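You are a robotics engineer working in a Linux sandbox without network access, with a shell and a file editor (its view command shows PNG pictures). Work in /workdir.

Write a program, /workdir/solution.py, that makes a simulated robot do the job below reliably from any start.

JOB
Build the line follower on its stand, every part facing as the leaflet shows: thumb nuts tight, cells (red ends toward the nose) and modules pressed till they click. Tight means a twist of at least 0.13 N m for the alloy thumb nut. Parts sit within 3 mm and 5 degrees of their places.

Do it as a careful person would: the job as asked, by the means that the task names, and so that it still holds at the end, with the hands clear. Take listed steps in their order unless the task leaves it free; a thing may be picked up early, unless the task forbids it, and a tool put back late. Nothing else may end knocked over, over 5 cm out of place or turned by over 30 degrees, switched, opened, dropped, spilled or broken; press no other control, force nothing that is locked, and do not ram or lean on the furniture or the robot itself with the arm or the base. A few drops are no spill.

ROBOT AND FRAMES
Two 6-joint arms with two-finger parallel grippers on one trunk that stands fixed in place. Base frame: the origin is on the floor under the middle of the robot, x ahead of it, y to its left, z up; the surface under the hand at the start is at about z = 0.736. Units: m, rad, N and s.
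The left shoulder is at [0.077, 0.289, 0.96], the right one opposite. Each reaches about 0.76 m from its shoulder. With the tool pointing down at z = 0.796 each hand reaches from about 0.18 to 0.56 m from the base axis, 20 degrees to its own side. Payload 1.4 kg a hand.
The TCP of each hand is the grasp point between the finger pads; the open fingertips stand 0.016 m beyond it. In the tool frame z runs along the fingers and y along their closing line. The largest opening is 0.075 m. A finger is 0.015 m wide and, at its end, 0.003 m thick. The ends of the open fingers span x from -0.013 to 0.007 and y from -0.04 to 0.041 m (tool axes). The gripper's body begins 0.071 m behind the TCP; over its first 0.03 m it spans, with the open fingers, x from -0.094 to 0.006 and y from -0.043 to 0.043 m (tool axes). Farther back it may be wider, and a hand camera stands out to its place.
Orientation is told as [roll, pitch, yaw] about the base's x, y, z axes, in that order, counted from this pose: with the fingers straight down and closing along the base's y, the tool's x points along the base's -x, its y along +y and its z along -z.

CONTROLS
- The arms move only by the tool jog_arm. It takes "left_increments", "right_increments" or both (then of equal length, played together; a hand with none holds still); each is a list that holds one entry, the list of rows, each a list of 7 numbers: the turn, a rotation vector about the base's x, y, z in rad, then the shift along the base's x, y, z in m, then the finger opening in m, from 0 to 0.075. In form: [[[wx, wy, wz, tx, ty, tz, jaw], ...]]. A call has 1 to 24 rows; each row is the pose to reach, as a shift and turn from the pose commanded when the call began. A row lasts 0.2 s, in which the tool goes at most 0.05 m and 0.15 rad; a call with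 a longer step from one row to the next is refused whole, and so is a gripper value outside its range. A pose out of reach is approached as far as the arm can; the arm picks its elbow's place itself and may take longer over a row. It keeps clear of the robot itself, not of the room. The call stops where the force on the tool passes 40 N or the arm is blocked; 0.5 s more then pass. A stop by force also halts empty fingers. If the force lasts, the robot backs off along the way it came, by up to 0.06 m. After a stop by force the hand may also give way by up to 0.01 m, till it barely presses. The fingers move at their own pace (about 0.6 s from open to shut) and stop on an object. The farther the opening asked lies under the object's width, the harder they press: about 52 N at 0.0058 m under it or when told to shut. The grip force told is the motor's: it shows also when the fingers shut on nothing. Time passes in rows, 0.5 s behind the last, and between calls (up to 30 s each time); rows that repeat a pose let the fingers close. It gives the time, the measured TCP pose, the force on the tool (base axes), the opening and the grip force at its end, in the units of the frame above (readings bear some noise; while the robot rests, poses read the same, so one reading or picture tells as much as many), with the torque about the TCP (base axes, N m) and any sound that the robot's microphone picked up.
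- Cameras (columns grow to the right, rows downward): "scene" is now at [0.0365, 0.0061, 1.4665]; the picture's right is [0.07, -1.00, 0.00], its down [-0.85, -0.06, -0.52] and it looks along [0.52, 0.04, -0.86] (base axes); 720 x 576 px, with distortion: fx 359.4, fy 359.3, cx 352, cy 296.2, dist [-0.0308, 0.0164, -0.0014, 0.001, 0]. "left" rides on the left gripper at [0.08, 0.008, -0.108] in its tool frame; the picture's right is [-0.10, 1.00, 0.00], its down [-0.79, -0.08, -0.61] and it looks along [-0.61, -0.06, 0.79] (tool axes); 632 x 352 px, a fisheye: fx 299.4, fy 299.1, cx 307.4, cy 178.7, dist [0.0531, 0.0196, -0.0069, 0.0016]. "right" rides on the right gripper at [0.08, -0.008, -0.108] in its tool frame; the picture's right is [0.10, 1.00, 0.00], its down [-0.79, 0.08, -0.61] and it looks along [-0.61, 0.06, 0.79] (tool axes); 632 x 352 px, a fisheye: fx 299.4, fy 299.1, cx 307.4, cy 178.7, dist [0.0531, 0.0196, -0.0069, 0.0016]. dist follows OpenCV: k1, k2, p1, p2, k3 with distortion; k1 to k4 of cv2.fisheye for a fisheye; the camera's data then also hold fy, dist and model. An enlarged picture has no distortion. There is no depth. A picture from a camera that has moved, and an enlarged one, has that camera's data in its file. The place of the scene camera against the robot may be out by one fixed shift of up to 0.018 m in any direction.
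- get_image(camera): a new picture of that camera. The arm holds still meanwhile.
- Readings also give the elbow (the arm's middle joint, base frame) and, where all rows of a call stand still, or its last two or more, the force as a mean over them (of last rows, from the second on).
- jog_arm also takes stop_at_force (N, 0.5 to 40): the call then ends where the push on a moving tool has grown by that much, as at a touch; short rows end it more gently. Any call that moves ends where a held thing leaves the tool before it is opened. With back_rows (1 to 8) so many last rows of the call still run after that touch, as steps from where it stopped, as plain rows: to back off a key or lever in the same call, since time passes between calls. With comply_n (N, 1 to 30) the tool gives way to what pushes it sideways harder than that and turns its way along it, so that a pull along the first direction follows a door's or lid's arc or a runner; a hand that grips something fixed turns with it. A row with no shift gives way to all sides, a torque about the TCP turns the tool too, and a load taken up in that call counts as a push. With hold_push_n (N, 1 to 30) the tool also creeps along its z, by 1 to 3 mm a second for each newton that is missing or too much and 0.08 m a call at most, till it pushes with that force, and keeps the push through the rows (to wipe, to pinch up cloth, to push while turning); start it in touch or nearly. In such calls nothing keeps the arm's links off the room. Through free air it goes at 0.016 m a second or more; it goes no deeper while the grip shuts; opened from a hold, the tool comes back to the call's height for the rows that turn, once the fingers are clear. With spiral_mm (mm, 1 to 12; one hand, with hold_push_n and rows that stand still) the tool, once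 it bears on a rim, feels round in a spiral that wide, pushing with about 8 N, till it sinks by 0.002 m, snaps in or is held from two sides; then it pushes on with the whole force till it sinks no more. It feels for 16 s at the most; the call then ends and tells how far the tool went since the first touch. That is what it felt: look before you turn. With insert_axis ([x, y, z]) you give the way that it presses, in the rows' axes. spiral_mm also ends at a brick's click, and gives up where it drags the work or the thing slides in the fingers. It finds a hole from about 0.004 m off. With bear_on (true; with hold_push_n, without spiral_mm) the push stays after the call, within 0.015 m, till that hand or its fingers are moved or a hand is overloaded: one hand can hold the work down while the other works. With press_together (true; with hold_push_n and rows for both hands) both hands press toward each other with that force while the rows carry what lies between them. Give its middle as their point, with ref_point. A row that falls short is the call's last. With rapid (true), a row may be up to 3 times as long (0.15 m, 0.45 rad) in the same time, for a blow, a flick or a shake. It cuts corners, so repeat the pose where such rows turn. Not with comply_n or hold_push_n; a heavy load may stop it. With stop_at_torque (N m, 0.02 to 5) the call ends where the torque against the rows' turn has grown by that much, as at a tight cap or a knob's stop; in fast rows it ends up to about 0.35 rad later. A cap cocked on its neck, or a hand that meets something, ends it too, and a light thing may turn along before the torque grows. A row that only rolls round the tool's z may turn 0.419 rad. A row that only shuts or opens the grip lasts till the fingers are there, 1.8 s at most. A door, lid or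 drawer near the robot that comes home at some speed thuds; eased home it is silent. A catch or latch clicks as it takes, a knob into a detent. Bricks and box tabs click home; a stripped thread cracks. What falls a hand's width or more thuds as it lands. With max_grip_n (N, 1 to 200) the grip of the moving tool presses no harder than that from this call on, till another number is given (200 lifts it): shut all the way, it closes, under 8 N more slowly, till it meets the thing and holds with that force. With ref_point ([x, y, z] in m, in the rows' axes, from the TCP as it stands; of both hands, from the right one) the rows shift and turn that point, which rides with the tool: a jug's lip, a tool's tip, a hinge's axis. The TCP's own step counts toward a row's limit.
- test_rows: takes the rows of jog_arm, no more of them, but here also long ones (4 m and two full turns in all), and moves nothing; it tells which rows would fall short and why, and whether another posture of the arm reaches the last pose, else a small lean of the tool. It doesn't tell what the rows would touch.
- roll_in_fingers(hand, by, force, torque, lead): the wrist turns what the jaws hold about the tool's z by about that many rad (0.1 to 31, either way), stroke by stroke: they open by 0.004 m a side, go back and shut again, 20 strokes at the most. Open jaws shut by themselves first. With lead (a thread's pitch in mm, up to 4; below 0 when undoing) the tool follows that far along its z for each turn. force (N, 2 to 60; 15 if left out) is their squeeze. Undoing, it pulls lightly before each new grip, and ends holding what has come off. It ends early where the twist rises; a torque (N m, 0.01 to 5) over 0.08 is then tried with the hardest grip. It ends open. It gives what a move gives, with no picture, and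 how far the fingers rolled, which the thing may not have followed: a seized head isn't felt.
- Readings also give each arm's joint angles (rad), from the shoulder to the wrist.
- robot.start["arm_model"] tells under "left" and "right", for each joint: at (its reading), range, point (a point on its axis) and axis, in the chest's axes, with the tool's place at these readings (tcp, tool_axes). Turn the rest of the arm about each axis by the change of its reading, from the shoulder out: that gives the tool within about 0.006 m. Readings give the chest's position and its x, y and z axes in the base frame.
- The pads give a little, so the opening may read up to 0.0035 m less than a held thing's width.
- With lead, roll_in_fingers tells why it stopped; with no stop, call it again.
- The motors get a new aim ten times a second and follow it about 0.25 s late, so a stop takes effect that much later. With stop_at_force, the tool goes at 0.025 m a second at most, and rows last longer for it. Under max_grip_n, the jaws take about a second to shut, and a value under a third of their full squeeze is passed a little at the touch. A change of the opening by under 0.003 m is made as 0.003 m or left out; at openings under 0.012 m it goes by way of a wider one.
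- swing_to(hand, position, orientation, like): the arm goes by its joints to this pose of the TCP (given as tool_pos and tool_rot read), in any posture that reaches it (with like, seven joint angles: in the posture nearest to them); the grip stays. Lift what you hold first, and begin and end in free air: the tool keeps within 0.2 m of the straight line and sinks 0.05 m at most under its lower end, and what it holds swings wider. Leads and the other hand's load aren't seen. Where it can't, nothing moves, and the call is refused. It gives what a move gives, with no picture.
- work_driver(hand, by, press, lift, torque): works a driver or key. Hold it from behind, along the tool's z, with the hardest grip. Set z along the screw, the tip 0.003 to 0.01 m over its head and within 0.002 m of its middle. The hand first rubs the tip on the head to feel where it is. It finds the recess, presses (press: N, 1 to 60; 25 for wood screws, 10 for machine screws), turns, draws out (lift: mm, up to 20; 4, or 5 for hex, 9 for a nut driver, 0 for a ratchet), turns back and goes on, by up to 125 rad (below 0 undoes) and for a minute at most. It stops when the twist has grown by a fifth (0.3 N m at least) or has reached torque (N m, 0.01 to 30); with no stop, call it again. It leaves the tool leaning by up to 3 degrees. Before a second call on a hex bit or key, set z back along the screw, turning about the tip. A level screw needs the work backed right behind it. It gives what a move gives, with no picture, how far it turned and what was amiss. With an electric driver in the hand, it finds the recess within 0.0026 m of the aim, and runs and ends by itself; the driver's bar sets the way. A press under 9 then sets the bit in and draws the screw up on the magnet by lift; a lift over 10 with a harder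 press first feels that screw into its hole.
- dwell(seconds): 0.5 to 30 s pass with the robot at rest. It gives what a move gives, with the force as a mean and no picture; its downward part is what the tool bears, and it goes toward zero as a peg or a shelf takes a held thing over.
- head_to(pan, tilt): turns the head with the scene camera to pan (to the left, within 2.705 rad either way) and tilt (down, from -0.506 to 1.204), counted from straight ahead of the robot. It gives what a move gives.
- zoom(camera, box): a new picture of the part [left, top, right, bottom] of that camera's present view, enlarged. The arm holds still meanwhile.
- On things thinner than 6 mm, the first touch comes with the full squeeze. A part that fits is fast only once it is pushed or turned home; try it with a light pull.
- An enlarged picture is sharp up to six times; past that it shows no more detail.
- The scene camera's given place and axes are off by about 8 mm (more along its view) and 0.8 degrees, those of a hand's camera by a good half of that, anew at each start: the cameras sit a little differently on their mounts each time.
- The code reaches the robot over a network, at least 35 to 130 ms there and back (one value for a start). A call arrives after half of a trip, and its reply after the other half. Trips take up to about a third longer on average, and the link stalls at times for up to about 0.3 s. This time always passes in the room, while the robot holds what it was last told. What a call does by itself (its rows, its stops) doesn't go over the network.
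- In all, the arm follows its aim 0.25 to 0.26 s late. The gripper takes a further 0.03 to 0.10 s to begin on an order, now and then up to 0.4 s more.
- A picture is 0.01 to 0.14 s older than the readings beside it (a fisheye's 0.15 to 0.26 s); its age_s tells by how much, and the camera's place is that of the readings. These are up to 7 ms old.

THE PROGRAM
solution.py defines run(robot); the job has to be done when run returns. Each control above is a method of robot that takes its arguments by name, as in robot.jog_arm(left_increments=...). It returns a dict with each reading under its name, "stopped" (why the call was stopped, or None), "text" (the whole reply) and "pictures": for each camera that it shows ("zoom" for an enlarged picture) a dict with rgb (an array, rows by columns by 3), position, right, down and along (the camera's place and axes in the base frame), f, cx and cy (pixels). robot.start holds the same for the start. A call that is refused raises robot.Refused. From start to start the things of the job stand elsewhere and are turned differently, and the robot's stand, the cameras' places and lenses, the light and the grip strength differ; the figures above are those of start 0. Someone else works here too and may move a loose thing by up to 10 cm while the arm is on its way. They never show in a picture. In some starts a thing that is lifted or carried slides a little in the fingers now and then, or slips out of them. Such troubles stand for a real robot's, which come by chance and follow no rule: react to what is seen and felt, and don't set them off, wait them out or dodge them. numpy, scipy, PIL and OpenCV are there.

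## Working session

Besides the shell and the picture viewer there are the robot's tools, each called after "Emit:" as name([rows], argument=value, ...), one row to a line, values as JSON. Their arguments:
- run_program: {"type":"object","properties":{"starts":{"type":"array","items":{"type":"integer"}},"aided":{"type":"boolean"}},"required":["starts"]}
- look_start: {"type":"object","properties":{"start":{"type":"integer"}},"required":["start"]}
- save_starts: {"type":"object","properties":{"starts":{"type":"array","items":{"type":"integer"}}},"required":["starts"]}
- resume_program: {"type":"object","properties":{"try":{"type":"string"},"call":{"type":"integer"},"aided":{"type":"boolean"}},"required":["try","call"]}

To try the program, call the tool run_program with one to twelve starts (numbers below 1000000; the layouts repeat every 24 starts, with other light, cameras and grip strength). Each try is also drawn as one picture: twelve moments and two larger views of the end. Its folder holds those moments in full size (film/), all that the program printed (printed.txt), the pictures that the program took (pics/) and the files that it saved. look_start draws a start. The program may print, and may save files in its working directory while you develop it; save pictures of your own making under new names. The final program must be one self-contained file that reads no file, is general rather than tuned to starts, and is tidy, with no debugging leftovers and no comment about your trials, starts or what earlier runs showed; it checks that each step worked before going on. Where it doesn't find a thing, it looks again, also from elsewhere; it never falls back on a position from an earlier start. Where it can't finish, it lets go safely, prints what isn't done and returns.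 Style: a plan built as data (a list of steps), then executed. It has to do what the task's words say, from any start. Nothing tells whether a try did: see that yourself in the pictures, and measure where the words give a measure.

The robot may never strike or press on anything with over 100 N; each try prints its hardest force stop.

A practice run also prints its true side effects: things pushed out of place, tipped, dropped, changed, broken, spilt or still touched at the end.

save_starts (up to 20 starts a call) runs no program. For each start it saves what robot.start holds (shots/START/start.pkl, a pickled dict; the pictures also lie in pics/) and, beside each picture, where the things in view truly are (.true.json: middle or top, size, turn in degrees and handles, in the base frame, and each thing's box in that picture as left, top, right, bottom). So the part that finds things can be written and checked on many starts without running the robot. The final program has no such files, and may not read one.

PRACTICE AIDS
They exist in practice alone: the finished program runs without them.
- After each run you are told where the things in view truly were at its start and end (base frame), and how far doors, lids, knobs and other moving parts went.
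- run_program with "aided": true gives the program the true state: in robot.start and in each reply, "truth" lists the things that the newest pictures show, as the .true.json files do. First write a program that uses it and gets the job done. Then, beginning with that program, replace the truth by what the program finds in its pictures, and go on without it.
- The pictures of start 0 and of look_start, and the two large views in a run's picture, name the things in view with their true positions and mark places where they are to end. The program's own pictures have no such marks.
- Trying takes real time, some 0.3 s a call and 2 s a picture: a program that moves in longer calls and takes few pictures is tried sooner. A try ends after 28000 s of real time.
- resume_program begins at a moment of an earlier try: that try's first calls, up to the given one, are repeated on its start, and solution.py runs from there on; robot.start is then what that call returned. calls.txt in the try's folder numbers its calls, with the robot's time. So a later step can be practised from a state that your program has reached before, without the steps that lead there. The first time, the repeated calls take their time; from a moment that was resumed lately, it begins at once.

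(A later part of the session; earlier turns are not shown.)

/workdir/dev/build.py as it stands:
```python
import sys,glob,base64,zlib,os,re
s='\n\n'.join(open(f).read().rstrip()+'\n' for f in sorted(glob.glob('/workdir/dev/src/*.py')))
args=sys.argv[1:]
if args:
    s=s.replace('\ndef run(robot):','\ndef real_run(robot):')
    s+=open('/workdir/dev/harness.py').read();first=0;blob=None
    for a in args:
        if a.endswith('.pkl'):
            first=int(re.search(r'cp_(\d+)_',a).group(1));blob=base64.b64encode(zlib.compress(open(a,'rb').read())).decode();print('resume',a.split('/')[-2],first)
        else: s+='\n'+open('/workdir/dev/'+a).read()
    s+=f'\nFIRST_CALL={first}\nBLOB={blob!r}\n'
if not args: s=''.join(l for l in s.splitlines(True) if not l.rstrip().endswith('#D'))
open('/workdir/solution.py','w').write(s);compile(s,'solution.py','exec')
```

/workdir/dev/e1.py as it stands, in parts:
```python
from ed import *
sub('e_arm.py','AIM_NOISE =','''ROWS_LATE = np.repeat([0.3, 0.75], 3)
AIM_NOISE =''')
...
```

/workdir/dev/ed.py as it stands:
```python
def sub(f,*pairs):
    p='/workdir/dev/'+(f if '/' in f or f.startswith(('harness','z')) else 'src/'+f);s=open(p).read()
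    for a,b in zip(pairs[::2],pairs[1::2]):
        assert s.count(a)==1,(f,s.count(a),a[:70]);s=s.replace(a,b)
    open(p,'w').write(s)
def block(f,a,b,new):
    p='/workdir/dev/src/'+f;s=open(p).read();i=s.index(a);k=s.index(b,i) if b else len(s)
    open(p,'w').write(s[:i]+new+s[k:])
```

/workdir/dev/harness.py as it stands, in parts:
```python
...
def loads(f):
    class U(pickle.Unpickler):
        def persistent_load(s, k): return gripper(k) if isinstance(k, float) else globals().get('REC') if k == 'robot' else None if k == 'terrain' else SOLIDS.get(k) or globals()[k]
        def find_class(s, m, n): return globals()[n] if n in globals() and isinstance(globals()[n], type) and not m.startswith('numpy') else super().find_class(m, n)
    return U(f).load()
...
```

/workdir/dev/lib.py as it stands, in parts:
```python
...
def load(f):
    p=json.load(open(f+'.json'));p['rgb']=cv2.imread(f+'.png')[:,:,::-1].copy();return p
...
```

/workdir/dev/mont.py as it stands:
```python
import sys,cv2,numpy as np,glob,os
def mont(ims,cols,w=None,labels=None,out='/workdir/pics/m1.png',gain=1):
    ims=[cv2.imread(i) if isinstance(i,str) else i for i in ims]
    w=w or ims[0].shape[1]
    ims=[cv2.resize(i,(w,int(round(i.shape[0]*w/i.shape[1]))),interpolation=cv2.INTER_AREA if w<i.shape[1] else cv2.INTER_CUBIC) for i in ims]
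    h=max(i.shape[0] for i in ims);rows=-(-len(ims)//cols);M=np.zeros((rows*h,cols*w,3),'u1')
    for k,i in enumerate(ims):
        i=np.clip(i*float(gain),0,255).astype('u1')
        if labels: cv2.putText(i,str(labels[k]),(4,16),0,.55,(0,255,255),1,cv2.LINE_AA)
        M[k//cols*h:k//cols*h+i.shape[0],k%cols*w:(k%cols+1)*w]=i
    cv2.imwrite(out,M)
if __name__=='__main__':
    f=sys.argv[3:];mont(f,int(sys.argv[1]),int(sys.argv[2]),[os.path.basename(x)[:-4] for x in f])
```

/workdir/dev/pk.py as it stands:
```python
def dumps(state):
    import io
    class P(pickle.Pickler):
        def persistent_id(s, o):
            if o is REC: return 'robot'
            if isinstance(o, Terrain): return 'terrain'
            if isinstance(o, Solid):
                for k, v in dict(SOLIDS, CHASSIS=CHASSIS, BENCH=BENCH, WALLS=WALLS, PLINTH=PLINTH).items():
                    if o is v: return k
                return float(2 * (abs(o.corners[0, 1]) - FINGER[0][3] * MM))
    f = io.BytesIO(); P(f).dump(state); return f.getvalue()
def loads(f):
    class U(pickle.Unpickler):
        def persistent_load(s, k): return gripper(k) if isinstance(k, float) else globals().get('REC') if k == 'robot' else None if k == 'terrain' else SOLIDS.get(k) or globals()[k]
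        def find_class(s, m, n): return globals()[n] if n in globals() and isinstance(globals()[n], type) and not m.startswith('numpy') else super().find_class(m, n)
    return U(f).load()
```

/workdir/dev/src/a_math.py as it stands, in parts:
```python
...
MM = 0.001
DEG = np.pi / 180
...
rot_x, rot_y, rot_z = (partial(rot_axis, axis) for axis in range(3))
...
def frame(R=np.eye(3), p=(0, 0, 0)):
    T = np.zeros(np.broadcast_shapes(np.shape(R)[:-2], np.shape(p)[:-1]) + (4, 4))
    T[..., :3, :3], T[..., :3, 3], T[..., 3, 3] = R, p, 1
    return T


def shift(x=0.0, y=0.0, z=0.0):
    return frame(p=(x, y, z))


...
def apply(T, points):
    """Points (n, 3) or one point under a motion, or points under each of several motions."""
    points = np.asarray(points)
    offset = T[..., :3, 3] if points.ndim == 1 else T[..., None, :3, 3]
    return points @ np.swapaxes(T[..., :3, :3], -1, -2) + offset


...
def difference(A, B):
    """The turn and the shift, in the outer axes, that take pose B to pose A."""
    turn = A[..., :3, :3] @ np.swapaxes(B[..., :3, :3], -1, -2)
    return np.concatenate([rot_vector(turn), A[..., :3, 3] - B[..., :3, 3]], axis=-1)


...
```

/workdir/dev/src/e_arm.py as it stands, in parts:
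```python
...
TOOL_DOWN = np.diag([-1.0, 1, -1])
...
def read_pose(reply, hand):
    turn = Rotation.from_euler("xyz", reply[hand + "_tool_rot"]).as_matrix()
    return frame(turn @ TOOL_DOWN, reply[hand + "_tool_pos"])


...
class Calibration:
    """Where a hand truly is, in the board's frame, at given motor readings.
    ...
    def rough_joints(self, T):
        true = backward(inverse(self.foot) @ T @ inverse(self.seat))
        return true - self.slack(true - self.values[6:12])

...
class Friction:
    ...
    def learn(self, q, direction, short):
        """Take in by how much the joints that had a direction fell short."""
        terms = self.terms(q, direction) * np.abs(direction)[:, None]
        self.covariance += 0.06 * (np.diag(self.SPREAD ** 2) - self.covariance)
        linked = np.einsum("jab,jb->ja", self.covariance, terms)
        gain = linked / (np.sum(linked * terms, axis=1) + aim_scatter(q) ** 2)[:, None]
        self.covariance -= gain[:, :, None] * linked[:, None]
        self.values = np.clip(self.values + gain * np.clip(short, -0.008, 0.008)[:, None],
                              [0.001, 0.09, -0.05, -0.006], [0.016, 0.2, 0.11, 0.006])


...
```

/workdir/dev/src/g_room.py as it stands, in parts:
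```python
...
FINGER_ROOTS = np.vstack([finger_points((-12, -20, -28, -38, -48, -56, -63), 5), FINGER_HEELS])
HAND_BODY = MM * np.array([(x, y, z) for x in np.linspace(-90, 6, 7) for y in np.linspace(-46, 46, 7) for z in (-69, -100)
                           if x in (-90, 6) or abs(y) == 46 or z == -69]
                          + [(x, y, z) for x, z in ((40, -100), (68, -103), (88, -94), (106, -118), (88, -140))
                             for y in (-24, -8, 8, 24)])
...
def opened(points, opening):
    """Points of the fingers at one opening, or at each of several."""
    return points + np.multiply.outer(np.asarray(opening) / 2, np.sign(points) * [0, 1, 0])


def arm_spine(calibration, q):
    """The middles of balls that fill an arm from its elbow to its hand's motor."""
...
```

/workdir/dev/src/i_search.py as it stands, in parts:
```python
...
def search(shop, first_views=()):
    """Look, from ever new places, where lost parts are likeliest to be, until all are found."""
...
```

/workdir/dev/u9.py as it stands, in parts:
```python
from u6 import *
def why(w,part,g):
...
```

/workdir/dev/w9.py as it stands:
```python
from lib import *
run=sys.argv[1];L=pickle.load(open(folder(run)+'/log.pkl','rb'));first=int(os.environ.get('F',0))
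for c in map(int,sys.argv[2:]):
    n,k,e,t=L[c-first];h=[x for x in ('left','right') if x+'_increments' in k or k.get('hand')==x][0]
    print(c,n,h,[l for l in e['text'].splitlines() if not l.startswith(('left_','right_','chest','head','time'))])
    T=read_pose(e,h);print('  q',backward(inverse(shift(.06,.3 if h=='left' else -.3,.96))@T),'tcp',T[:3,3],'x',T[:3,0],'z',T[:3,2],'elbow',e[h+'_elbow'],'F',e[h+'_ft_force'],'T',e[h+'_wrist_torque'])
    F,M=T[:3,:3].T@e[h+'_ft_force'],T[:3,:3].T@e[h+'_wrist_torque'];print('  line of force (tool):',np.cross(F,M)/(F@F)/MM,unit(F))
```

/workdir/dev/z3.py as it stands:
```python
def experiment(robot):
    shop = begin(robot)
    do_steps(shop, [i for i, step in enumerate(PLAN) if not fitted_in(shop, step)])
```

```bash
cd /workdir/dev; cat > /tmp/f.py <<'EOF'
from lib import *
for f in ['037_start12/cp_0659_after14','038_start22/cp_0051_ready','043_start22/cp_1042_after14','044_start31/cp_0151_after2','044_start32/cp_0163_after2']:
    s=loads(open('/workdir/runs/'+f+'.pkl','rb'))
    s=s[0] if isinstance(s,(tuple,list)) else s
    for h in s.hands:
        v=h.friction.values; print(f[:11],h.hand[0],'fix',np.round(v[:,0]*1e3),'load',np.round(v[:,1],2),'sag',np.round(v[:,2],2),'off',np.round(v[:,3]*1e3))
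EOF
cp /tmp/f.py w11.py; python w11.py
```

```text
037_start12 l fix [ 8.  6.  4.  8.  8. 11.] load [0.14 0.15 0.14 0.14 0.13 0.15] sag [0.04 0.03 0.04 0.02 0.04 0.04] off [-2.  0. -1.  1.  1.  1.]
037_start12 r fix [ 6.  7.  8.  5.  9. 10.] load [0.14 0.16 0.16 0.11 0.15 0.14] sag [ 0.04  0.02  0.04 -0.03  0.02  0.03] off [ 0.  0. -1. -1.  0.  0.]
038_start22 l fix [ 6.  6.  6.  9. 10. 10.] load [0.14 0.14 0.14 0.14 0.14 0.14] sag [0.04 0.04 0.04 0.04 0.04 0.04] off [0. 0. 0. 0. 0. 0.]
038_start22 r fix [ 6.  6.  6.  9. 10. 10.] load [0.14 0.14 0.14 0.14 0.14 0.14] sag [0.04 0.04 0.04 0.04 0.04 0.04] off [0. 0. 0. 0. 0. 0.]
043_start22 l fix [ 5.  7.  2. 10. 12. 11.] load [0.14 0.16 0.12 0.18 0.16 0.14] sag [ 0.04  0.04 -0.    0.01  0.05  0.03] off [-1.  1.  2.  2. -1.  1.]
043_start22 r fix [ 7.  8.  4.  6. 10. 10.] load [0.14 0.14 0.14 0.07 0.13 0.14] sag [0.04 0.02 0.01 0.01 0.08 0.04] off [ 0.  2.  1. -1. -0. -0.]
044_start31 l fix [ 8.  8.  3.  5. 13.  9.] load [0.14 0.16 0.13 0.12 0.16 0.14] sag [0.04 0.04 0.07 0.05 0.1  0.04] off [-3.  0. -1.  2.  1. -3.]
044_start31 r fix [ 7.  7.  6.  8. 11. 11.] load [0.14 0.15 0.15 0.14 0.15 0.15] sag [0.04 0.02 0.04 0.05 0.04 0.03] off [-2.  1. -0. -0. -0.  1.]
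044_start32 l fix [ 7.  8.  4.  6. 14.  9.] load [0.14 0.17 0.14 0.12 0.16 0.14] sag [0.04 0.02 0.06 0.02 0.1  0.04] off [-2.  1. -1.  3.  3.  1.]
044_start32 r fix [ 6.  6.  6.  9. 10. 10.] load [0.14 0.14 0.14 0.14 0.14 0.14] sag [0.04 0.04 0.04 0.04 0.04 0.04] off [0. 0. 0. 0. 0. 0.]
```

```bash
cd /workdir/dev; python - <<'EOF'
from ed import *
sub('e_arm.py','[0.001, 0.09, -0.05, -0.006], [0.016, 0.2, 0.11, 0.006])','[0.001, 0.07, -0.05, -0.006], [0.018, 0.2, 0.12, 0.006])')
EOF
python build.py z2.py z3.py; for i in $(seq 1 56); do pgrep -f u9.py >/dev/null || break; sleep 10; done; cat /tmp/u9a.txt /tmp/u9b.txt
```

```text
Traceback (most recent call last):
  File "/workdir/dev/u9.py", line 26, in <module>
    last=max(i for i,(k,g) in enumerate(GOALS) if k==part.kind);J=Journey(w,part,GOALS[last][1])
                                                                  ~~~~~~~^^^^^^^^^^^^^^^^^^^^^^^
  File "/workdir/dev/src/j_grips.py", line 186, in __init__
    self.onward = {hand: self.costs(hand, goal) + self.grips.costs for hand in self.hands}
                         ~~~~~~~~~~^^^^^^^^^^^^
  File "/workdir/dev/src/j_grips.py", line 190, in costs
    return holds(hand, tools, self.grips, self.terrain, 0, self.care(pose))[0].min(0)
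           ~~~~~^^^^^^^^^^^^^^^^^^^^^^^^^^^^^^^^^^^^^^^^^^^^^^^^^^^^^^^^^^^
  File "/workdir/dev/src/j_grips.py", line 136, in holds
    for mishap in hand.mishaps:
                  ^^^^^^^^^^^^
AttributeError: 'FH' object has no attribute 'mishaps'
Traceback (most recent call last):
  File "/workdir/dev/u9.py", line 26, in <module>
    last=max(i for i,(k,g) in enumerate(GOALS) if k==part.kind);J=Journey(w,part,GOALS[last][1])
                                                                  ~~~~~~~^^^^^^^^^^^^^^^^^^^^^^^
  File "/workdir/dev/src/j_grips.py", line 186, in __init__
    self.onward = {hand: self.costs(hand, goal) + self.grips.costs for hand in self.hands}
                         ~~~~~~~~~~^^^^^^^^^^^^
  File "/workdir/dev/src/j_grips.py", line 190, in costs
    return holds(hand, tools, self.grips, self.terrain, 0, self.care(pose))[0].min(0)
           ~~~~~^^^^^^^^^^^^^^^^^^^^^^^^^^^^^^^^^^^^^^^^^^^^^^^^^^^^^^^^^^^
  File "/workdir/dev/src/j_grips.py", line 136, in holds
    for mishap in hand.mishaps:
                  ^^^^^^^^^^^^
AttributeError: 'FH' object has no attribute 'mishaps'
```

```bash
cd /workdir/dev; grep -n -A3 "class FH" u4.py; sed -i 's/^from u6 import \*/from u6 import *\nFH.mishaps=()/' u9.py; (OMP_NUM_THREADS=1 python u9.py 0 1 2 3 4 5 6 7 8 9 10 11 > /tmp/u9a.txt 2>&1 &) ; (OMP_NUM_THREADS=1 python u9.py 12 13 14 15 16 17 18 19 20 21 22 23 > /tmp/u9b.txt 2>&1 &); sleep 5; for i in $(seq 1 56); do pgrep -f "python u9" >/dev/null || break; sleep 10; done; cat /tmp/u9a.txt /tmp/u9b.txt
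```

```text
4:class FH:
5-    def __init__(s,name,B): s.hand=name;s.side=1 if name=='left' else -1;s.calibration=Calibration(inverse(B)@shift(.06,.3*s.side,.96))
6-def fake(s):
7-    B=board(s);w=Workshop.__new__(Workshop);w.hands=[FH(h,B) for h in('left','right')];w.fixtures=[(BENCH,np.eye(4)),(CHASSIS,np.eye(4))];w.room=[(WALLS,np.eye(4)),(PLINTH,inverse(B))]
Traceback (most recent call last):
  File "/workdir/dev/u9.py", line 28, in <module>
    now=J.any_start().cost;J.terrain=Terrain([(SOLIDS[k],g) for k,g in GOALS[:last]],J.terrain)
        ~~~~~~~~~~~^^
  File "/workdir/dev/src/j_grips.py", line 233, in any_start
    return min((self.cheapest(grips, dict.fromkeys(self.hands, grips.costs), skew) for skew in skews), key=lambda start: start.cost)
  File "/workdir/dev/src/j_grips.py", line 233, in <genexpr>
    return min((self.cheapest(grips, dict.fromkeys(self.hands, grips.costs), skew) for skew in skews), key=lambda start: start.cost)
                ~~~~~~~~~~~~~^^^^^^^^^^^^^^^^^^^^^^^^^^^^^^^^^^^^^^^^^^^^^^^^^^^^^
  File "/workdir/dev/src/j_grips.py", line 220, in cheapest
    turning = 0.1 * (3 - np.sum(tools[..., :3, :3] * hand.pose[:3, :3], axis=(2, 3)))
                                                     ^^^^^^^^^
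AttributeError: 'FH' object has no attribute 'pose'
Traceback (most recent call last):
  File "/workdir/dev/u9.py", line 28, in <module>
    now=J.any_start().cost;J.terrain=Terrain([(SOLIDS[k],g) for k,g in GOALS[:last]],J.terrain)
        ~~~~~~~~~~~^^
  File "/workdir/dev/src/j_grips.py", line 233, in any_start
    return min((self.cheapest(grips, dict.fromkeys(self.hands, grips.costs), skew) for skew in skews), key=lambda start: start.cost)
  File "/workdir/dev/src/j_grips.py", line 233, in <genexpr>
    return min((self.cheapest(grips, dict.fromkeys(self.hands, grips.costs), skew) for skew in skews), key=lambda start: start.cost)
                ~~~~~~~~~~~~~^^^^^^^^^^^^^^^^^^^^^^^^^^^^^^^^^^^^^^^^^^^^^^^^^^^^^
  File "/workdir/dev/src/j_grips.py", line 220, in cheapest
    turning = 0.1 * (3 - np.sum(tools[..., :3, :3] * hand.pose[:3, :3], axis=(2, 3)))
                                                     ^^^^^^^^^
AttributeError: 'FH' object has no attribute 'pose'
```

```bash
cd /workdir/dev; sed -i 's/^FH.mishaps=()/FH.mishaps=();FH.pose=frame(rot_z(np.pi\/2)@TOOL_DOWN)/' u9.py; (OMP_NUM_THREADS=1 python u9.py 0 1 2 3 4 5 6 7 8 9 10 11 > /tmp/u9a.txt 2>&1 &) ; (OMP_NUM_THREADS=1 python u9.py 12 13 14 15 16 17 18 19 20 21 22 23 > /tmp/u9b.txt 2>&1 &); sleep 5; for i in $(seq 1 56); do pgrep -f "python u9" >/dev/null || break; sleep 10; done; cat /tmp/u9a.txt /tmp/u9b.txt
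```

```text
(no output)
```

```bash
sleep 60; ps aux | grep -c "u9.py"; for i in $(seq 1 50); do [ $(cat /tmp/u9a.txt /tmp/u9b.txt | grep -c "^[0-9]") -ge 24 ] && break; sleep 10; done; cat /tmp/u9a.txt /tmp/u9b.txt
```

```text
3
0 [lin5L] dri1L dri2L cla8LR thu3R cel2L cel9LL dec6R thu1L thu4R buz6RL dri10RL con3L ran(90)8RL lin1L lin6RL 35s
1 dri1R dri2R cla7LR thu1R cel1R cel2R dec1R thu1R thu1R buz4R dri7RR con2R ran(90)16RR/R lin3R lin1R 14s
    thumb nut [ 271. -229.   -6.] tilt 0 x [-1.  -0.1] z [0. 0.] l r0.72 [0.9 0.4] r r0.19 [0.4 0.9] near []
2 dri1R dri2R cla7LR thu1R cel1R cel2R dec1R thu2R thu!! buz1R dri2R con2R ran(90)8RR lin2R lin3R 16s
3 [cel13*-8R] dri2R dri8LR cla8LR thu1R cel2R cel7LR dec4R thu3R thu1R buz3R dri3R con2R ran(90)17R/R lin7R lin11RL 45s
4 dri1L dri5L cla4L thu4R cel2L cel2L dec7R thu8R thu(180)18R/L buz7RL dri8R con9R ran(90)9R/L lin1L lin1L 29s
5 [lin3*8R] dri1L dri5L cla4L thu3R cel4L cel7L dec6R thu2L thu5R buz(104)1*0R*0L*0L*0L*0L*0L dri7R con5R ran(90)8RL lin1L lin6RL 38s
6 [thu6R] dri1L dri9LR cla4L thu4R cel3L cel3L dec7R thu1L thu4L buz8RL dri8RL con7R ran(90)12RRL lin3L lin4L 36s
7 [lin12R] dri1L dri3L cla5L thu4R cel2L cel2L dec6R thu(90)13RL thu(180)20R/L buz7RL dri8RL con11RL ran(90)19RR/L lin1L lin1L 37s
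8 [con8*-32R] dri1L dri5L cla4L thu4L cel2L cel7LL dec7R thu3L thu4L buz(180)1*0L*0L*0L*0L*0L*0L dri(158)17R/LL con(177)22L/L/L ran(90)11R/L lin5L lin9RL 40s
9 [lin7R] dri2L dri8LR cla7LR thu1R cel4L cel4L dec4R thu3L thu2R buz7R dri3R con3R ran(99)14R/L lin3L lin7R 32s
10 [lin9R] dri1L dri6L cla7LR thu1R cel3L cel3L dec5R thu1L thu2R buz14R dri3R con4R ran(90)13RRL lin2L lin5R 16s
11 [lin11R] dri3L dri8LR cla9LR thu3R cel5L cel3L dec5R thu4L thu3R buz9R dri7R con8R ran(90)18RLL lin6L lin8RL 36s
12 dri1L dri2L cla3L thu2L cel1L cel2L dec8R thu3L thu4R buz6RL dri6RL con7RL ran(90)7RL lin2L lin8RL 26s
13 dri4L dri8LR cla8LR thu1R cel2R cel7L dec2R thu4R thu1R buz4R dri6R con(177)23R/R/R ran(90)15R/R lin11R lin(82)16RLL 38s
14 dri2L dri6LR cla7LR thu1R cel4L cel4L dec2R thu3R thu4R buz3R dri3R con2R ran(99)25R/LRL lin7RL lin8RL 28s
    buzzer [301. 150.   9.] tilt 0 x [0.9 0.5] z [0. 0.] l r0.78 [0.6 0.8] r r0.72 [-0.1  1. ] near []
    buzzer [301. 150.   9.] tilt 0 x [0.9 0.5] z [0. 0.] l r0.78 [0.6 0.8] r r0.72 [-0.1  1. ] near []
15 [thu4L] [buz!!] dri1L dri5L cla3L thu4L cel1L cel1L dec13RL thu1L thu(90)13RL buz!! dri18RL con9RL ran(99)9L/L lin6L lin6RL 41s
16 [lin8R] dri3L dri7LR cla5L thu1R cel4L cel3L dec3R thu4L thu1R buz6R dri4R con3R ran(90)16RRL lin4L lin(180)18RRL 27s
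17 [thu4*0R] dri2R dri7LR cla7LR thu1R cel4R cel7R dec2R thu3R thu1R buz(104)1*0R*0L*0L*0L*0L*0L dri3R con3R ran(90)15R/L lin7R lin5R 45s
18 [lin6L] dri1L dri3L cla3L thu3L cel1L cel5L dec13RL thu3L thu6R buz6RL dri10RL con7RL ran(90)8L/L lin1L lin7RL 29s
19 [lin8R] [thu4L] [ran4*-8R] dri1L dri2L cla2L thu2L cel1L cel2L dec8R thu1L thu6R buz5L dri6RL con7R ran(90)8RL lin1L lin(180)19LRL 34s
20 [thu6*8R] dri1L dri3L cla4L thu4R cel2L cel6LL dec6R thu1L thu5R buz8RL dri8RL con8RL ran(90)8RL lin7L lin(180)18RRL 40s
21 dri1L dri2L cla3L thu2L cel2L cel3L dec14R thu3L thu6R buz1L dri7RL con10RL ran(90)8LL lin2L lin(180)19RRL 18s
22 [thu4*-8R] dri2L dri8LR cla8LR thu3R cel4L cel3L dec5R thu2L thu8R buz7R dri5R con(177)25R/R/R ran(90)14RRL lin8RL lin6RL 45s
23 dri1L dri5L cla4L thu3R cel2L cel8LL dec5R thu2L thu3R buz8R dri8RL con8RL ran(99)22R/LLL lin1L lin4L 23s
```

```bash
cd /workdir/dev; grep -n -i -B1 -A7 "def module\|\"buzzer\"" src/c_kit.py | head -70; grep -n -A26 "^def stances" src/g_sight.py; grep -n -A14 "^def settled" src/g_sight.py
```

```text
10-SOCKET_BASE = 2.5
11:SOCKETS = {"line sensor": (11, 18), "range sensor": (11, 24), "buzzer": (11, 13),
12-           "driver": (15.2, 20), "controller": (15.2, 38)}
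13-SIDES = (-1, 1)
14-
15-
16-def over_board(points):
17-    return np.all((points[..., :2] > BOARD_LOW) & (points[..., :2] < BOARD_HIGH), axis=-1)
18-
--
97-            *[rod("z", 60 * side, 0, 3.2, -0.02, 3.02, "bore", sides=16) for side in SIDES],
98:            *socket("buzzer", -31, 0, 3), *socket("driver", -2, 0, 3), *socket("controller", 29, 0, 3),
99-            prism("z", [(-71.2, -20.8), (-62, -26.8), (-62, -14.8)], 3, 3.05, "red"),
100-            block(-55.5, -20.8, 13, 4.8, 3, 3.05, "red")]
101-
102-
103:def module(kind, width, length, colour):
104-    """A circuit board, 8.5 to 10.1 mm high, on two socket strips."""
105-    spacing, strip = SOCKETS[kind]
106-    return [block(0, 0, width, length, 8.5, 10.1, colour),
107-            *[block(side * spacing / 2, 0, 2.54, strip, 0, 8.5, "black") for side in SIDES]]
108-
109-
110-def line_sensor():
--
125-def buzzer():
126:    return [*module("buzzer", 16, 16, "orange"), rod("z", 0, 0, 6, 10.1, 18.1, "black"),
127-            rod("z", 0, 0, 1, 18.1, 18.2, "white", sides=8)]
128-
129-
130-def range_sensor():
131-    return [*module("range sensor", 16, 28, "teal"), block(3.9, 0, 1.6, 45, 10.1, 30.9, "teal"),
132-            *[rod("x", 13 * side, 20.5, 8, -8.2, 3.1, "steel") for side in SIDES]]
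133-
--
135-SOLIDS = {"drive unit": Solid(drive_unit()), "clamp bar": Solid(clamp_bar()), "thumb nut": Solid(thumb_nut()),
136:          "cell": Solid(cell()), "deck": Solid(deck()), "buzzer": Solid(buzzer()), "driver": Solid(driver()),
137-          "controller": Solid(controller()), "range sensor": Solid(range_sensor()), "line sensor": Solid(line_sensor())}
138-BENCH, CHASSIS = Solid(bench()), Solid(chassis())
139-
140-# The parts that wait on rests of the bench, and where the rests hold them.
141-RESTS = [("drive unit", shift(-0.2171, 0.0504, 0.0325)), ("drive unit", shift(-0.3171, 0.0504, 0.0325)),
142-         ("clamp bar", shift(-0.394, -0.020, 0.012)), ("deck", shift(0.2712, 0.065, 0.012))]
143-
144-
145:LOOSE = ["cell"] * 2 + ["thumb nut"] * 3 + ["line sensor"] * 2 + ["buzzer", "driver", "controller", "range sensor"]
146-WEIGHTS = {"drive unit": 0.7, "cell": 0.45, "deck": 0.35}
147-
148-
149-def spins(axis, count):
150-    return frame(rot_axis(axis, np.arange(count) * 2 * np.pi / count))
151-
152-
--
155-    "thumb nut": spins(2, 24), "cell": spins(0, 36), "drive unit": spins(1, 36),
156:    "line sensor": spins(2, 2), "buzzer": spins(2, 2),
157-    "clamp bar": np.vstack([spins(2, 2), spins(2, 2) @ frame(rot_y(np.pi), (0, 0, 0.006))])}
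158-
159-
160-@cache
161-def stances(kind):
162-    """The turns in which a part can lie on a flat top, each with whether it lies there firmly."""
163-    solid = SOLIDS[kind]
```

```bash
cd /workdir/dev; sed -n 160,192p src/c_kit.py; cat harness.py | head -80; python w9.py 044_start32 $(grep -n "out of reach" ../runs/044_start32/log.txt | head -1 | sed 's/.*\[\s*\([0-9]*\).*/\1/') 2>&1 | head -20; grep -m3 -B2 "out of reach" ../runs/044_start32/log.txt | cut -c1-220
```

```text
@cache
def stances(kind):
    """The turns in which a part can lie on a flat top, each with whether it lies there firmly."""
    solid = SOLIDS[kind]
    masses = [ConvexHull(piece.corners).volume for piece in solid.pieces]
    corners = solid.corners - np.average([piece.corners.mean(0) for piece in solid.pieces], axis=0, weights=masses)
    around = rot_z(np.arange(24) * np.pi / 12)
    slack = (0.12 if len(SYMMETRIES[kind]) > 4 else 0.01) * MM
    downs, found = [], []
    for down in sorted(ConvexHull(corners).equations[:, :3], key=lambda down: np.max(corners @ down)):
        R = rot_between(down, -UP)
        heights = [-np.min(corners @ R.T @ (around @ rot_x(tip)[2]).T, axis=0).max() for tip in np.arange(21) * DEG]
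        known = any(np.max(SYMMETRIES[kind][:, :3, :3] @ other @ down) > np.cos(9 * DEG) for other in downs)
        if not known and min(heights[:9]) > heights[0] - slack:
            downs.append(down)
            found.append((R, min(heights) > heights[0] - slack))
    return found


def headings(kind, R, spacing):
    """A stance turned about the vertical in even steps, as far as that makes a difference."""
    same = sum(norm(R @ S[:3, :3] @ R.T @ UP - UP) < 0.01 for S in SYMMETRIES[kind])
    return rot_z(np.arange(0, 2 * np.pi / same - 0.01, spacing)) @ R


def settled(kind, R):
    """The turn that a part takes on when it is left to itself on a flat top."""
    ups = np.array([S[:3, :3] @ stance[2] for stance, _ in stances(kind) for S in SYMMETRIES[kind]])
    return rot_between(R @ ups[np.argmax(ups @ R[2])], UP) @ R


# Sections of a finger: z, the span of x, and the span of y outward from the pad (tool axes).
FINGER = [(16, -4.5, 3, 0.5, 2.3), (14.7, -6, 6.2, -0.05, 2.75), (-12, -28, 6.2, 0.45, 7.55),

# ---- dev harness ----
import pickle, time, traceback, base64, zlib
np.set_printoptions(precision=2, suppress=True, linewidth=200)
KINDS = {'drive unit': 'drive unit', 'clamp bar': 'clamp bar', 'upper deck': 'deck', 'lithium cell': 'cell', 'line sensor': 'line sensor',
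         'alloy thumb nut': 'thumb nut', 'controller board': 'controller', 'driver module': 'driver', 'buzzer module': 'buzzer', 'range sensor': 'range sensor', 'robot chassis': 'chassis', 'robot board': 'chassis'}
class Rec:
    def __init__(s, robot):
        s.robot = robot; s.start = robot.start; s.Refused = robot.Refused; s.log = []; s.truth = robot.start.get('truth', []); s.calls = 0; s.npic = 0; s.t = 0; s.add('start', {}, robot.start)
    def add(s, n, k, r):
        e = {a: b for a, b in r.items() if a != 'pictures'}
        e['pictures'] = {c: {a: b for a, b in p.items() if a != 'rgb'} for c, p in r.get('pictures', {}).items()}
        s.log.append((n, k, e, time.time())); s.t = r.get('time', s.t)
        if r.get('truth'): s.truth = r['truth']
    def __getattr__(s, n):
        if n.startswith('__'): raise AttributeError(n)
        def f(**k):
            r = getattr(s.robot, n)(**k); s.calls += 1; s.add(n, k, r)
            return r
        return f
LOG = open('log.txt', 'w'); SHOTS = []
def say(*a, show=False):
    line = ' '.join(str(np.round(x, 2)) if isinstance(x, (float, np.ndarray, np.floating)) else str(x) for x in a)
    LOG.write(f'[{REC.calls} {REC.t:.0f}s] ' + line + '\n'); LOG.flush()
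    if show: print(line)
def fmt(d): return np.r_[d[:3] / DEG, d[3:] / MM]
def true_board(truth):
    dk = [x for x in truth if x['name'] == 'upper deck'][0]; bar = [x for x in truth if x['name'] == 'clamp bar'][0]
    a = np.array(dk['centre']); v = a - bar['centre']; R = rot_z(np.arctan2(v[1], v[0]) - np.radians(7.28)); return frame(R, a - R @ [.2712, .065, .0165])
def snap(tag, view, bodies, others=()):
    with open('snaps.pkl', 'ab') as f: f.write(dumps((REC.calls, tag, view.pose, list(bodies), list(others))))
def keep(hand, reply):
    p = dict(reply['pictures']['zoom']); p['rgb'] = cv2.imencode('.jpg', np.ascontiguousarray(p['rgb'][:, :, ::-1]), [1, 96, cv2.IMWRITE_JPEG_SAMPLING_FACTOR, cv2.IMWRITE_JPEG_SAMPLING_FACTOR_444])[1]
    open(f'v{REC.calls:04d}.pkl', 'wb').write(dumps((SHOP, hand, p)))
def dumps(state):
    import io
    class P(pickle.Pickler):
        def persistent_id(s, o):
            if o is REC: return 'robot'
            if isinstance(o, Terrain): return 'terrain'
            if isinstance(o, Solid):
                for k, v in dict(SOLIDS, CHASSIS=CHASSIS, BENCH=BENCH, WALLS=WALLS, PLINTH=PLINTH).items():
                    if o is v: return k
                return float(2 * (abs(o.corners[0, 1]) - FINGER[0][3] * MM))
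    f = io.BytesIO(); P(f).dump(state); return f.getvalue()
def loads(f):
    class U(pickle.Unpickler):
        def persistent_load(s, k): return gripper(k) if isinstance(k, float) else globals().get('REC') if k == 'robot' else None if k == 'terrain' else SOLIDS.get(k) or globals()[k]
        def find_class(s, m, n): return globals()[n] if n in globals() and isinstance(globals()[n], type) and not m.startswith('numpy') else super().find_class(m, n)
    return U(f).load()
def checkpoint(name, state): open(f'cp_{REC.calls:04d}_{name}.pkl', 'wb').write(dumps(state))
def restore(blob):
    import io
    shop = loads(io.BytesIO(zlib.decompress(base64.b64decode(blob)))); shop.ground = Terrain(shop.fixtures + shop.room); globals()['SHOP'] = shop
    return shop
def run(robot):
    global REC
    REC = Rec(robot); REC.calls = FIRST_CALL
    import sys, types
    me = sys.modules.setdefault(__name__, types.ModuleType(__name__))
    for k, v in list(globals().items()):
        if isinstance(v, type) and not hasattr(me, k): setattr(me, k, v)
    t0 = time.time()
    try: experiment(REC)
    except Exception: print(traceback.format_exc()[-1200:]); LOG.write(traceback.format_exc())
    print('calls', REC.calls, 'sim', round(REC.t), 'real', round(time.time() - t0))
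    pickle.dump(REC.log, open('log.pkl', 'wb')); LOG.close()
324 jog_arm left ["left hand out of reach, approached as far as the arm can: row 2 (row 2: the arm would meet the robot's body; short by 0.007 m and 0.0 rad)", "left joints allow a turn about the tool's z of: [0.0, -0.524]"]
  q [-0.851  0.527  0.491  0.575 -0.202 -1.52 ] tcp [0.267 0.049 0.765] x [-0.772 -0.603 -0.2  ] z [ 0.137  0.149 -0.979] elbow [0.161, 0.1851, 1.1878] F [-1.1, -0.7, 2.8] T [0.06, -0.02, 0.01]
  line of force (tool): [-16.622  11.735  -3.074] [ 0.231  0.073 -0.97 ]
[323 570s] study [  20.16 -262.11   -3.03] [('cell', 7, 1259, 972, 0.76), ('cell', 7, 1259, 972, 0.76), ('cell', 7, 939, 982, 0.31), ('cell', 7, 211, 995, 0.23)]
[323 570s]   found off by [-0.19 -0.1  -0.46 -2.06  0.81  0.17]
[324 572s] SOUND  out of reach
[325 573s]   at grip [ 0.39 -0.33  0.09  3.31  1.4  12.14]
[326 573s] SOUND  out of reach
[327 574s]     nudge [  0.    39.94   0.   -18.99  -2.73   0.  ] [ 0.   -0.37  0.01 -2.15 -0.43  0.19]
[328 575s] SOUND  out of reach
```

```bash
cd /workdir/dev; cat > z4.py <<'EOF'
def experiment(robot):
    out = []
    start = read_pose(robot.start, 'left')
    for y in (0.0, 0.15, 0.3, 0.4, 0.5):
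        for yaw in (-90, -60, -30, 0, 45, 90):
            for lean in (0, 25):
                R = rot_y(-lean * DEG) @ rot_z(yaw * DEG) @ TOOL_DOWN
                poses = [frame(R, (x, y, 0.76)) for x in np.arange(0.36, 0.125, -0.01)]
                rows = [[*difference(T, start).tolist(), 0.04] for T in poses]
                try: text = robot.test_rows(left_increments=[rows])['text']
                except robot.Refused as e: text = str(e)
                out.append((y, yaw, lean, poses, text))
    pickle.dump(out, open('probe.pkl', 'wb'))
    print(out[6][4][:900])
EOF
python build.py z4.py
```

```text
(no output)
```

Emit:
run_program(starts=[32], aided=true)

```text
start 32: the program ran to its end; ended at 3 s after 60 calls; force stops 0; side effects: none; picture: runs/045_start32/film.png
truly, at the start (base frame, m): drive unit middle [0.507, 0.421, 0.777], turned -84.0 degrees; drive unit middle [0.517, 0.321, 0.777], turned -84.0 degrees; clamp bar middle [0.462, 0.493, 0.76], turned -84.0 degrees; upper deck middle [0.615, -0.159, 0.761], turned -84.0 degrees; lithium cell middle [0.426, 0.56, 0.742], turned -106.0 degrees; line sensor middle [0.491, -0.077, 0.752], turned 140.0 degrees; lithium cell middle [0.43, 0.304, 0.754], turned -84.0 degrees; line sensor middle [0.674, -0.166, 0.752], turned -123.0 degrees; alloy thumb nut middle [0.611, 0.192, 0.751], turned -132.0 degrees; alloy thumb nut middle [0.422, 0.131, 0.751], turned 170.0 degrees; alloy thumb nut middle [0.431, -0.101, 0.751], turned -157.0 degrees; controller board middle [0.674, -0.347, 0.739], turned 136.0 degrees; driver module middle [0.518, -0.36, 0.739], turned -53.0 degrees; buzzer module middle [0.369, 0.043, 0.742], turned 178.0 degrees; range sensor middle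 [0.397, -0.228, 0.741], turned 162.0 degrees
truly, at the end (base frame, m): drive unit middle [0.507, 0.421, 0.777], turned -84.0 degrees; drive unit middle [0.517, 0.321, 0.777], turned -84.0 degrees; clamp bar middle [0.462, 0.493, 0.76], turned -84.0 degrees; upper deck middle [0.615, -0.159, 0.761], turned -84.0 degrees; lithium cell middle [0.426, 0.56, 0.742], turned -106.0 degrees; line sensor middle [0.491, -0.077, 0.752], turned 140.0 degrees; lithium cell middle [0.43, 0.304, 0.754], turned -84.0 degrees; line sensor middle [0.674, -0.166, 0.752], turned -123.0 degrees; alloy thumb nut middle [0.611, 0.192, 0.751], turned -132.0 degrees; alloy thumb nut middle [0.422, 0.131, 0.751], turned 170.0 degrees; alloy thumb nut middle [0.431, -0.101, 0.751], turned -157.0 degrees; controller board middle [0.674, -0.347, 0.739], turned 136.0 degrees; driver module middle [0.518, -0.36, 0.739], turned -53.0 degrees; buzzer module middle [0.369, 0.043, 0.742], turned 178.0 degrees; range sensor middle [0.397, -0.228, 0.741], turned 162.0 degrees
left hand would fall short: row 21, 22, 23, 24 (row 21: the arm would meet the robot's body; short by 0.011 m and 0.0 rad; no clear posture reaches the last pose from here)
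calls 60 sim 0 real 7
```

```bash
cd /workdir/dev; cat > w12.py <<'EOF'
from lib import *
import re
out=pickle.load(open('/workdir/runs/045_start32/probe.pkl','rb'))
cal=Calibration(shift(.06,.3,.96))
for y,yaw,lean,poses,text in out:
    m=re.search(r'\(row (\d+): ([^;]*); short by ([\d.]+) m and ([\d.]+)',text)
    if not m: print(y,yaw,lean,'free'); continue
    k=int(m[1])-1;T=shift(x=float(m[3]))@poses[k]
    if 'body' not in m[2]: print(y,yaw,lean,'x',round(poses[k][0,3],3),m[2][:40]);continue
    P=apply(T,np.vstack([HAND_BODY,opened(FINGER_ROOTS,.04)]));P=P[P[:,2]<.895];p=P[P[:,0].argmin()]
    S=arm_spine(cal,cal.rough_joints(T));s=S[-2:]
    print(y,yaw,lean,'x',round(T[0,3],3),m[3],m[4],'nearest',np.round(p/MM),'spine',np.round(s/MM).tolist())
EOF
python w12.py
```

```text
0.0 -90 0 x 0.228 0.008 0.0 nearest [182. -90. 829.] spine [[228.0, -44.0, 926.0], [228.0, -44.0, 891.0]]
0.0 -90 25 x 0.25 0.01 0.0 nearest [166.   6. 831.] spine [[180.0, -44.0, 911.0], [195.0, -44.0, 879.0]]
0.0 -60 0 x 0.221 0.011 0.0 nearest [147.  80. 878.] spine [[243.0, -38.0, 926.0], [243.0, -38.0, 891.0]]
0.0 -60 25 x 0.262 0.012 0.0 nearest [144.  64. 860.] spine [[212.0, -38.0, 920.0], [226.0, -38.0, 888.0]]
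0.0 -30 0 x 0.201 0.011 0.0 nearest [ 97.  32. 878.] spine [[239.0, -22.0, 926.0], [239.0, -22.0, 891.0]]
0.0 -30 25 x 0.296 0.006 0.0 nearest [152.  32. 823.] spine [[260.0, -22.0, 927.0], [275.0, -22.0, 895.0]]
0.0 0 0 x 0.171 0.011 0.0 nearest [ 65. -24. 878.] spine [[215.0, 0.0, 926.0], [215.0, 0.0, 891.0]]
0.0 0 25 x 0.309 0.009 0.0 nearest [163. -24. 822.] spine [[279.0, 0.0, 929.0], [293.0, 0.0, 898.0]]
0.0 45 0 x 0.212 0.012 0.0 nearest [120. -58. 878.] spine [[243.0, 31.0, 926.0], [243.0, 31.0, 891.0]]
0.0 45 25 x 0.294 0.004 0.0 nearest [161. -58. 828.] spine [[252.0, 31.0, 924.0], [267.0, 31.0, 892.0]]
0.0 90 0 x 0.36 joint 6 at its end (1 is at the shoulder
0.0 90 25 x 0.36 joint 6 at its end (1 is at the shoulder
0.15 -90 0 x 0.228 0.008 0.0 nearest [182.  60. 829.] spine [[228.0, 106.0, 926.0], [228.0, 106.0, 891.0]]
0.15 -90 25 x 0.251 0.011 0.0 nearest [167. 156. 831.] spine [[181.0, 106.0, 911.0], [196.0, 106.0, 879.0]]
0.15 -60 0 x 0.221 0.011 0.0 nearest [147. 230. 878.] spine [[243.0, 112.0, 926.0], [243.0, 112.0, 891.0]]
0.15 -60 25 x 0.262 0.012 0.0 nearest [144. 214. 860.] spine [[212.0, 112.0, 920.0], [226.0, 112.0, 888.0]]
0.15 -30 0 x 0.202 0.012 0.0 nearest [ 98. 182. 878.] spine [[240.0, 128.0, 926.0], [240.0, 128.0, 891.0]]
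0.15 -30 25 x 0.296 0.006 0.0 nearest [152. 182. 823.] spine [[260.0, 128.0, 927.0], [275.0, 128.0, 895.0]]
0.15 0 0 x 0.171 0.011 0.0 nearest [ 65. 126. 878.] spine [[215.0, 150.0, 926.0], [215.0, 150.0, 891.0]]
0.15 0 25 x 0.31 0.01 0.0 nearest [164. 126. 822.] spine [[280.0, 150.0, 929.0], [294.0, 150.0, 898.0]]
0.15 45 0 x 0.212 0.012 0.0 nearest [120.  92. 878.] spine [[243.0, 181.0, 926.0], [243.0, 181.0, 891.0]]
0.15 45 25 x 0.294 0.004 0.0 nearest [161.  92. 828.] spine [[252.0, 181.0, 924.0], [267.0, 181.0, 892.0]]
0.15 90 0 x 0.25 joint 6 at its end (1 is at the shoulder
0.15 90 25 x 0.3 joint 6 at its end (1 is at the shoulder
0.3 -90 0 x 0.228 0.008 0.0 nearest [182. 210. 829.] spine [[228.0, 256.0, 926.0], [228.0, 256.0, 891.0]]
0.3 -90 25 x 0.24 joint 3 at its end (1 is at the shoulder
0.3 -60 0 x 0.222 0.012 0.0 nearest [148. 380. 878.] spine [[244.0, 262.0, 926.0], [244.0, 262.0, 891.0]]
0.3 -60 25 x 0.262 0.012 0.0 nearest [144. 364. 860.] spine [[212.0, 262.0, 920.0], [226.0, 262.0, 888.0]]
0.3 -30 0 x 0.201 0.011 0.0 nearest [ 97. 332. 878.] spine [[239.0, 278.0, 926.0], [239.0, 278.0, 891.0]]
0.3 -30 25 x 0.296 0.006 0.0 nearest [152. 332. 823.] spine [[260.0, 278.0, 927.0], [275.0, 278.0, 895.0]]
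0.3 0 0 x 0.206 0.006 0.0 nearest [100. 276. 878.] spine [[250.0, 300.0, 926.0], [250.0, 300.0, 891.0]]
0.3 0 25 x 0.309 0.009 0.0 nearest [163. 276. 822.] spine [[279.0, 300.0, 929.0], [293.0, 300.0, 898.0]]
0.3 45 0 x 0.212 0.012 0.0 nearest [120. 242. 878.] spine [[243.0, 331.0, 926.0], [243.0, 331.0, 891.0]]
0.3 45 25 x 0.294 0.004 0.0 nearest [161. 242. 828.] spine [[252.0, 331.0, 924.0], [267.0, 331.0, 892.0]]
0.3 90 0 x 0.228 0.008 0.0 nearest [182. 390. 829.] spine [[228.0, 344.0, 926.0], [228.0, 344.0, 891.0]]
0.3 90 25 x 0.24 joint 3 at its end (1 is at the shoulder
0.4 -90 0 x 0.228 0.008 0.0 nearest [182. 310. 829.] spine [[228.0, 356.0, 926.0], [228.0, 356.0, 891.0]]
0.4 -90 25 x 0.24 joint 3 at its end (1 is at the shoulder
0.4 -60 0 x 0.222 0.012 0.0 nearest [148. 480. 878.] spine [[244.0, 362.0, 926.0], [244.0, 362.0, 891.0]]
0.4 -60 25 x 0.241 0.011 0.0 nearest [123. 464. 860.] spine [[191.0, 362.0, 920.0], [205.0, 362.0, 888.0]]
0.4 -30 0 x 0.201 0.011 0.0 nearest [ 97. 432. 878.] spine [[239.0, 378.0, 926.0], [239.0, 378.0, 891.0]]
0.4 -30 25 x 0.275 0.005 0.0 nearest [131. 432. 823.] spine [[239.0, 378.0, 927.0], [254.0, 378.0, 895.0]]
0.4 0 0 x 0.176 0.006 0.0 nearest [ 70. 376. 878.] spine [[220.0, 400.0, 926.0], [220.0, 400.0, 891.0]]
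0.4 0 25 x 0.31 0.01 0.0 nearest [164. 376. 822.] spine [[280.0, 400.0, 929.0], [294.0, 400.0, 898.0]]
0.4 45 0 x 0.206 0.006 0.0 nearest [114. 342. 878.] spine [[237.0, 431.0, 926.0], [237.0, 431.0, 891.0]]
0.4 45 25 x 0.294 0.004 0.0 nearest [161. 342. 828.] spine [[252.0, 431.0, 924.0], [267.0, 431.0, 892.0]]
0.4 90 0 x 0.228 0.008 0.0 nearest [182. 490. 829.] spine [[228.0, 444.0, 926.0], [228.0, 444.0, 891.0]]
0.4 90 25 x 0.251 0.011 0.0 nearest [167. 394. 831.] spine [[181.0, 444.0, 911.0], [196.0, 444.0, 879.0]]
0.5 -90 0 x 0.34 joint 6 at its end (1 is at the shoulder
0.5 -90 25 x 0.36 joint 6 at its end (1 is at the shoulder
0.5 -60 0 x 0.198 0.008 0.0 nearest [124. 580. 878.] spine [[220.0, 462.0, 926.0], [220.0, 462.0, 891.0]]
0.5 -60 25 x 0.222 0.012 0.0 nearest [104. 564. 860.] spine [[172.0, 462.0, 920.0], [186.0, 462.0, 888.0]]
0.5 -30 0 x 0.173 0.013 0.0 nearest [ 69. 532. 878.] spine [[211.0, 478.0, 926.0], [211.0, 478.0, 891.0]]
0.5 -30 25 x 0.198 0.008 0.0 nearest [ 54. 532. 823.] spine [[162.0, 478.0, 927.0], [177.0, 478.0, 895.0]]
0.5 0 0 free
0.5 0 25 free
0.5 45 0 free
0.5 45 25 x 0.285 0.005 0.0 nearest [152. 442. 828.] spine [[243.0, 531.0, 924.0], [258.0, 531.0, 892.0]]
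0.5 90 0 free
0.5 90 25 x 0.232 0.012 0.0 nearest [148. 494. 831.] spine [[162.0, 544.0, 911.0], [177.0, 544.0, 879.0]]
```

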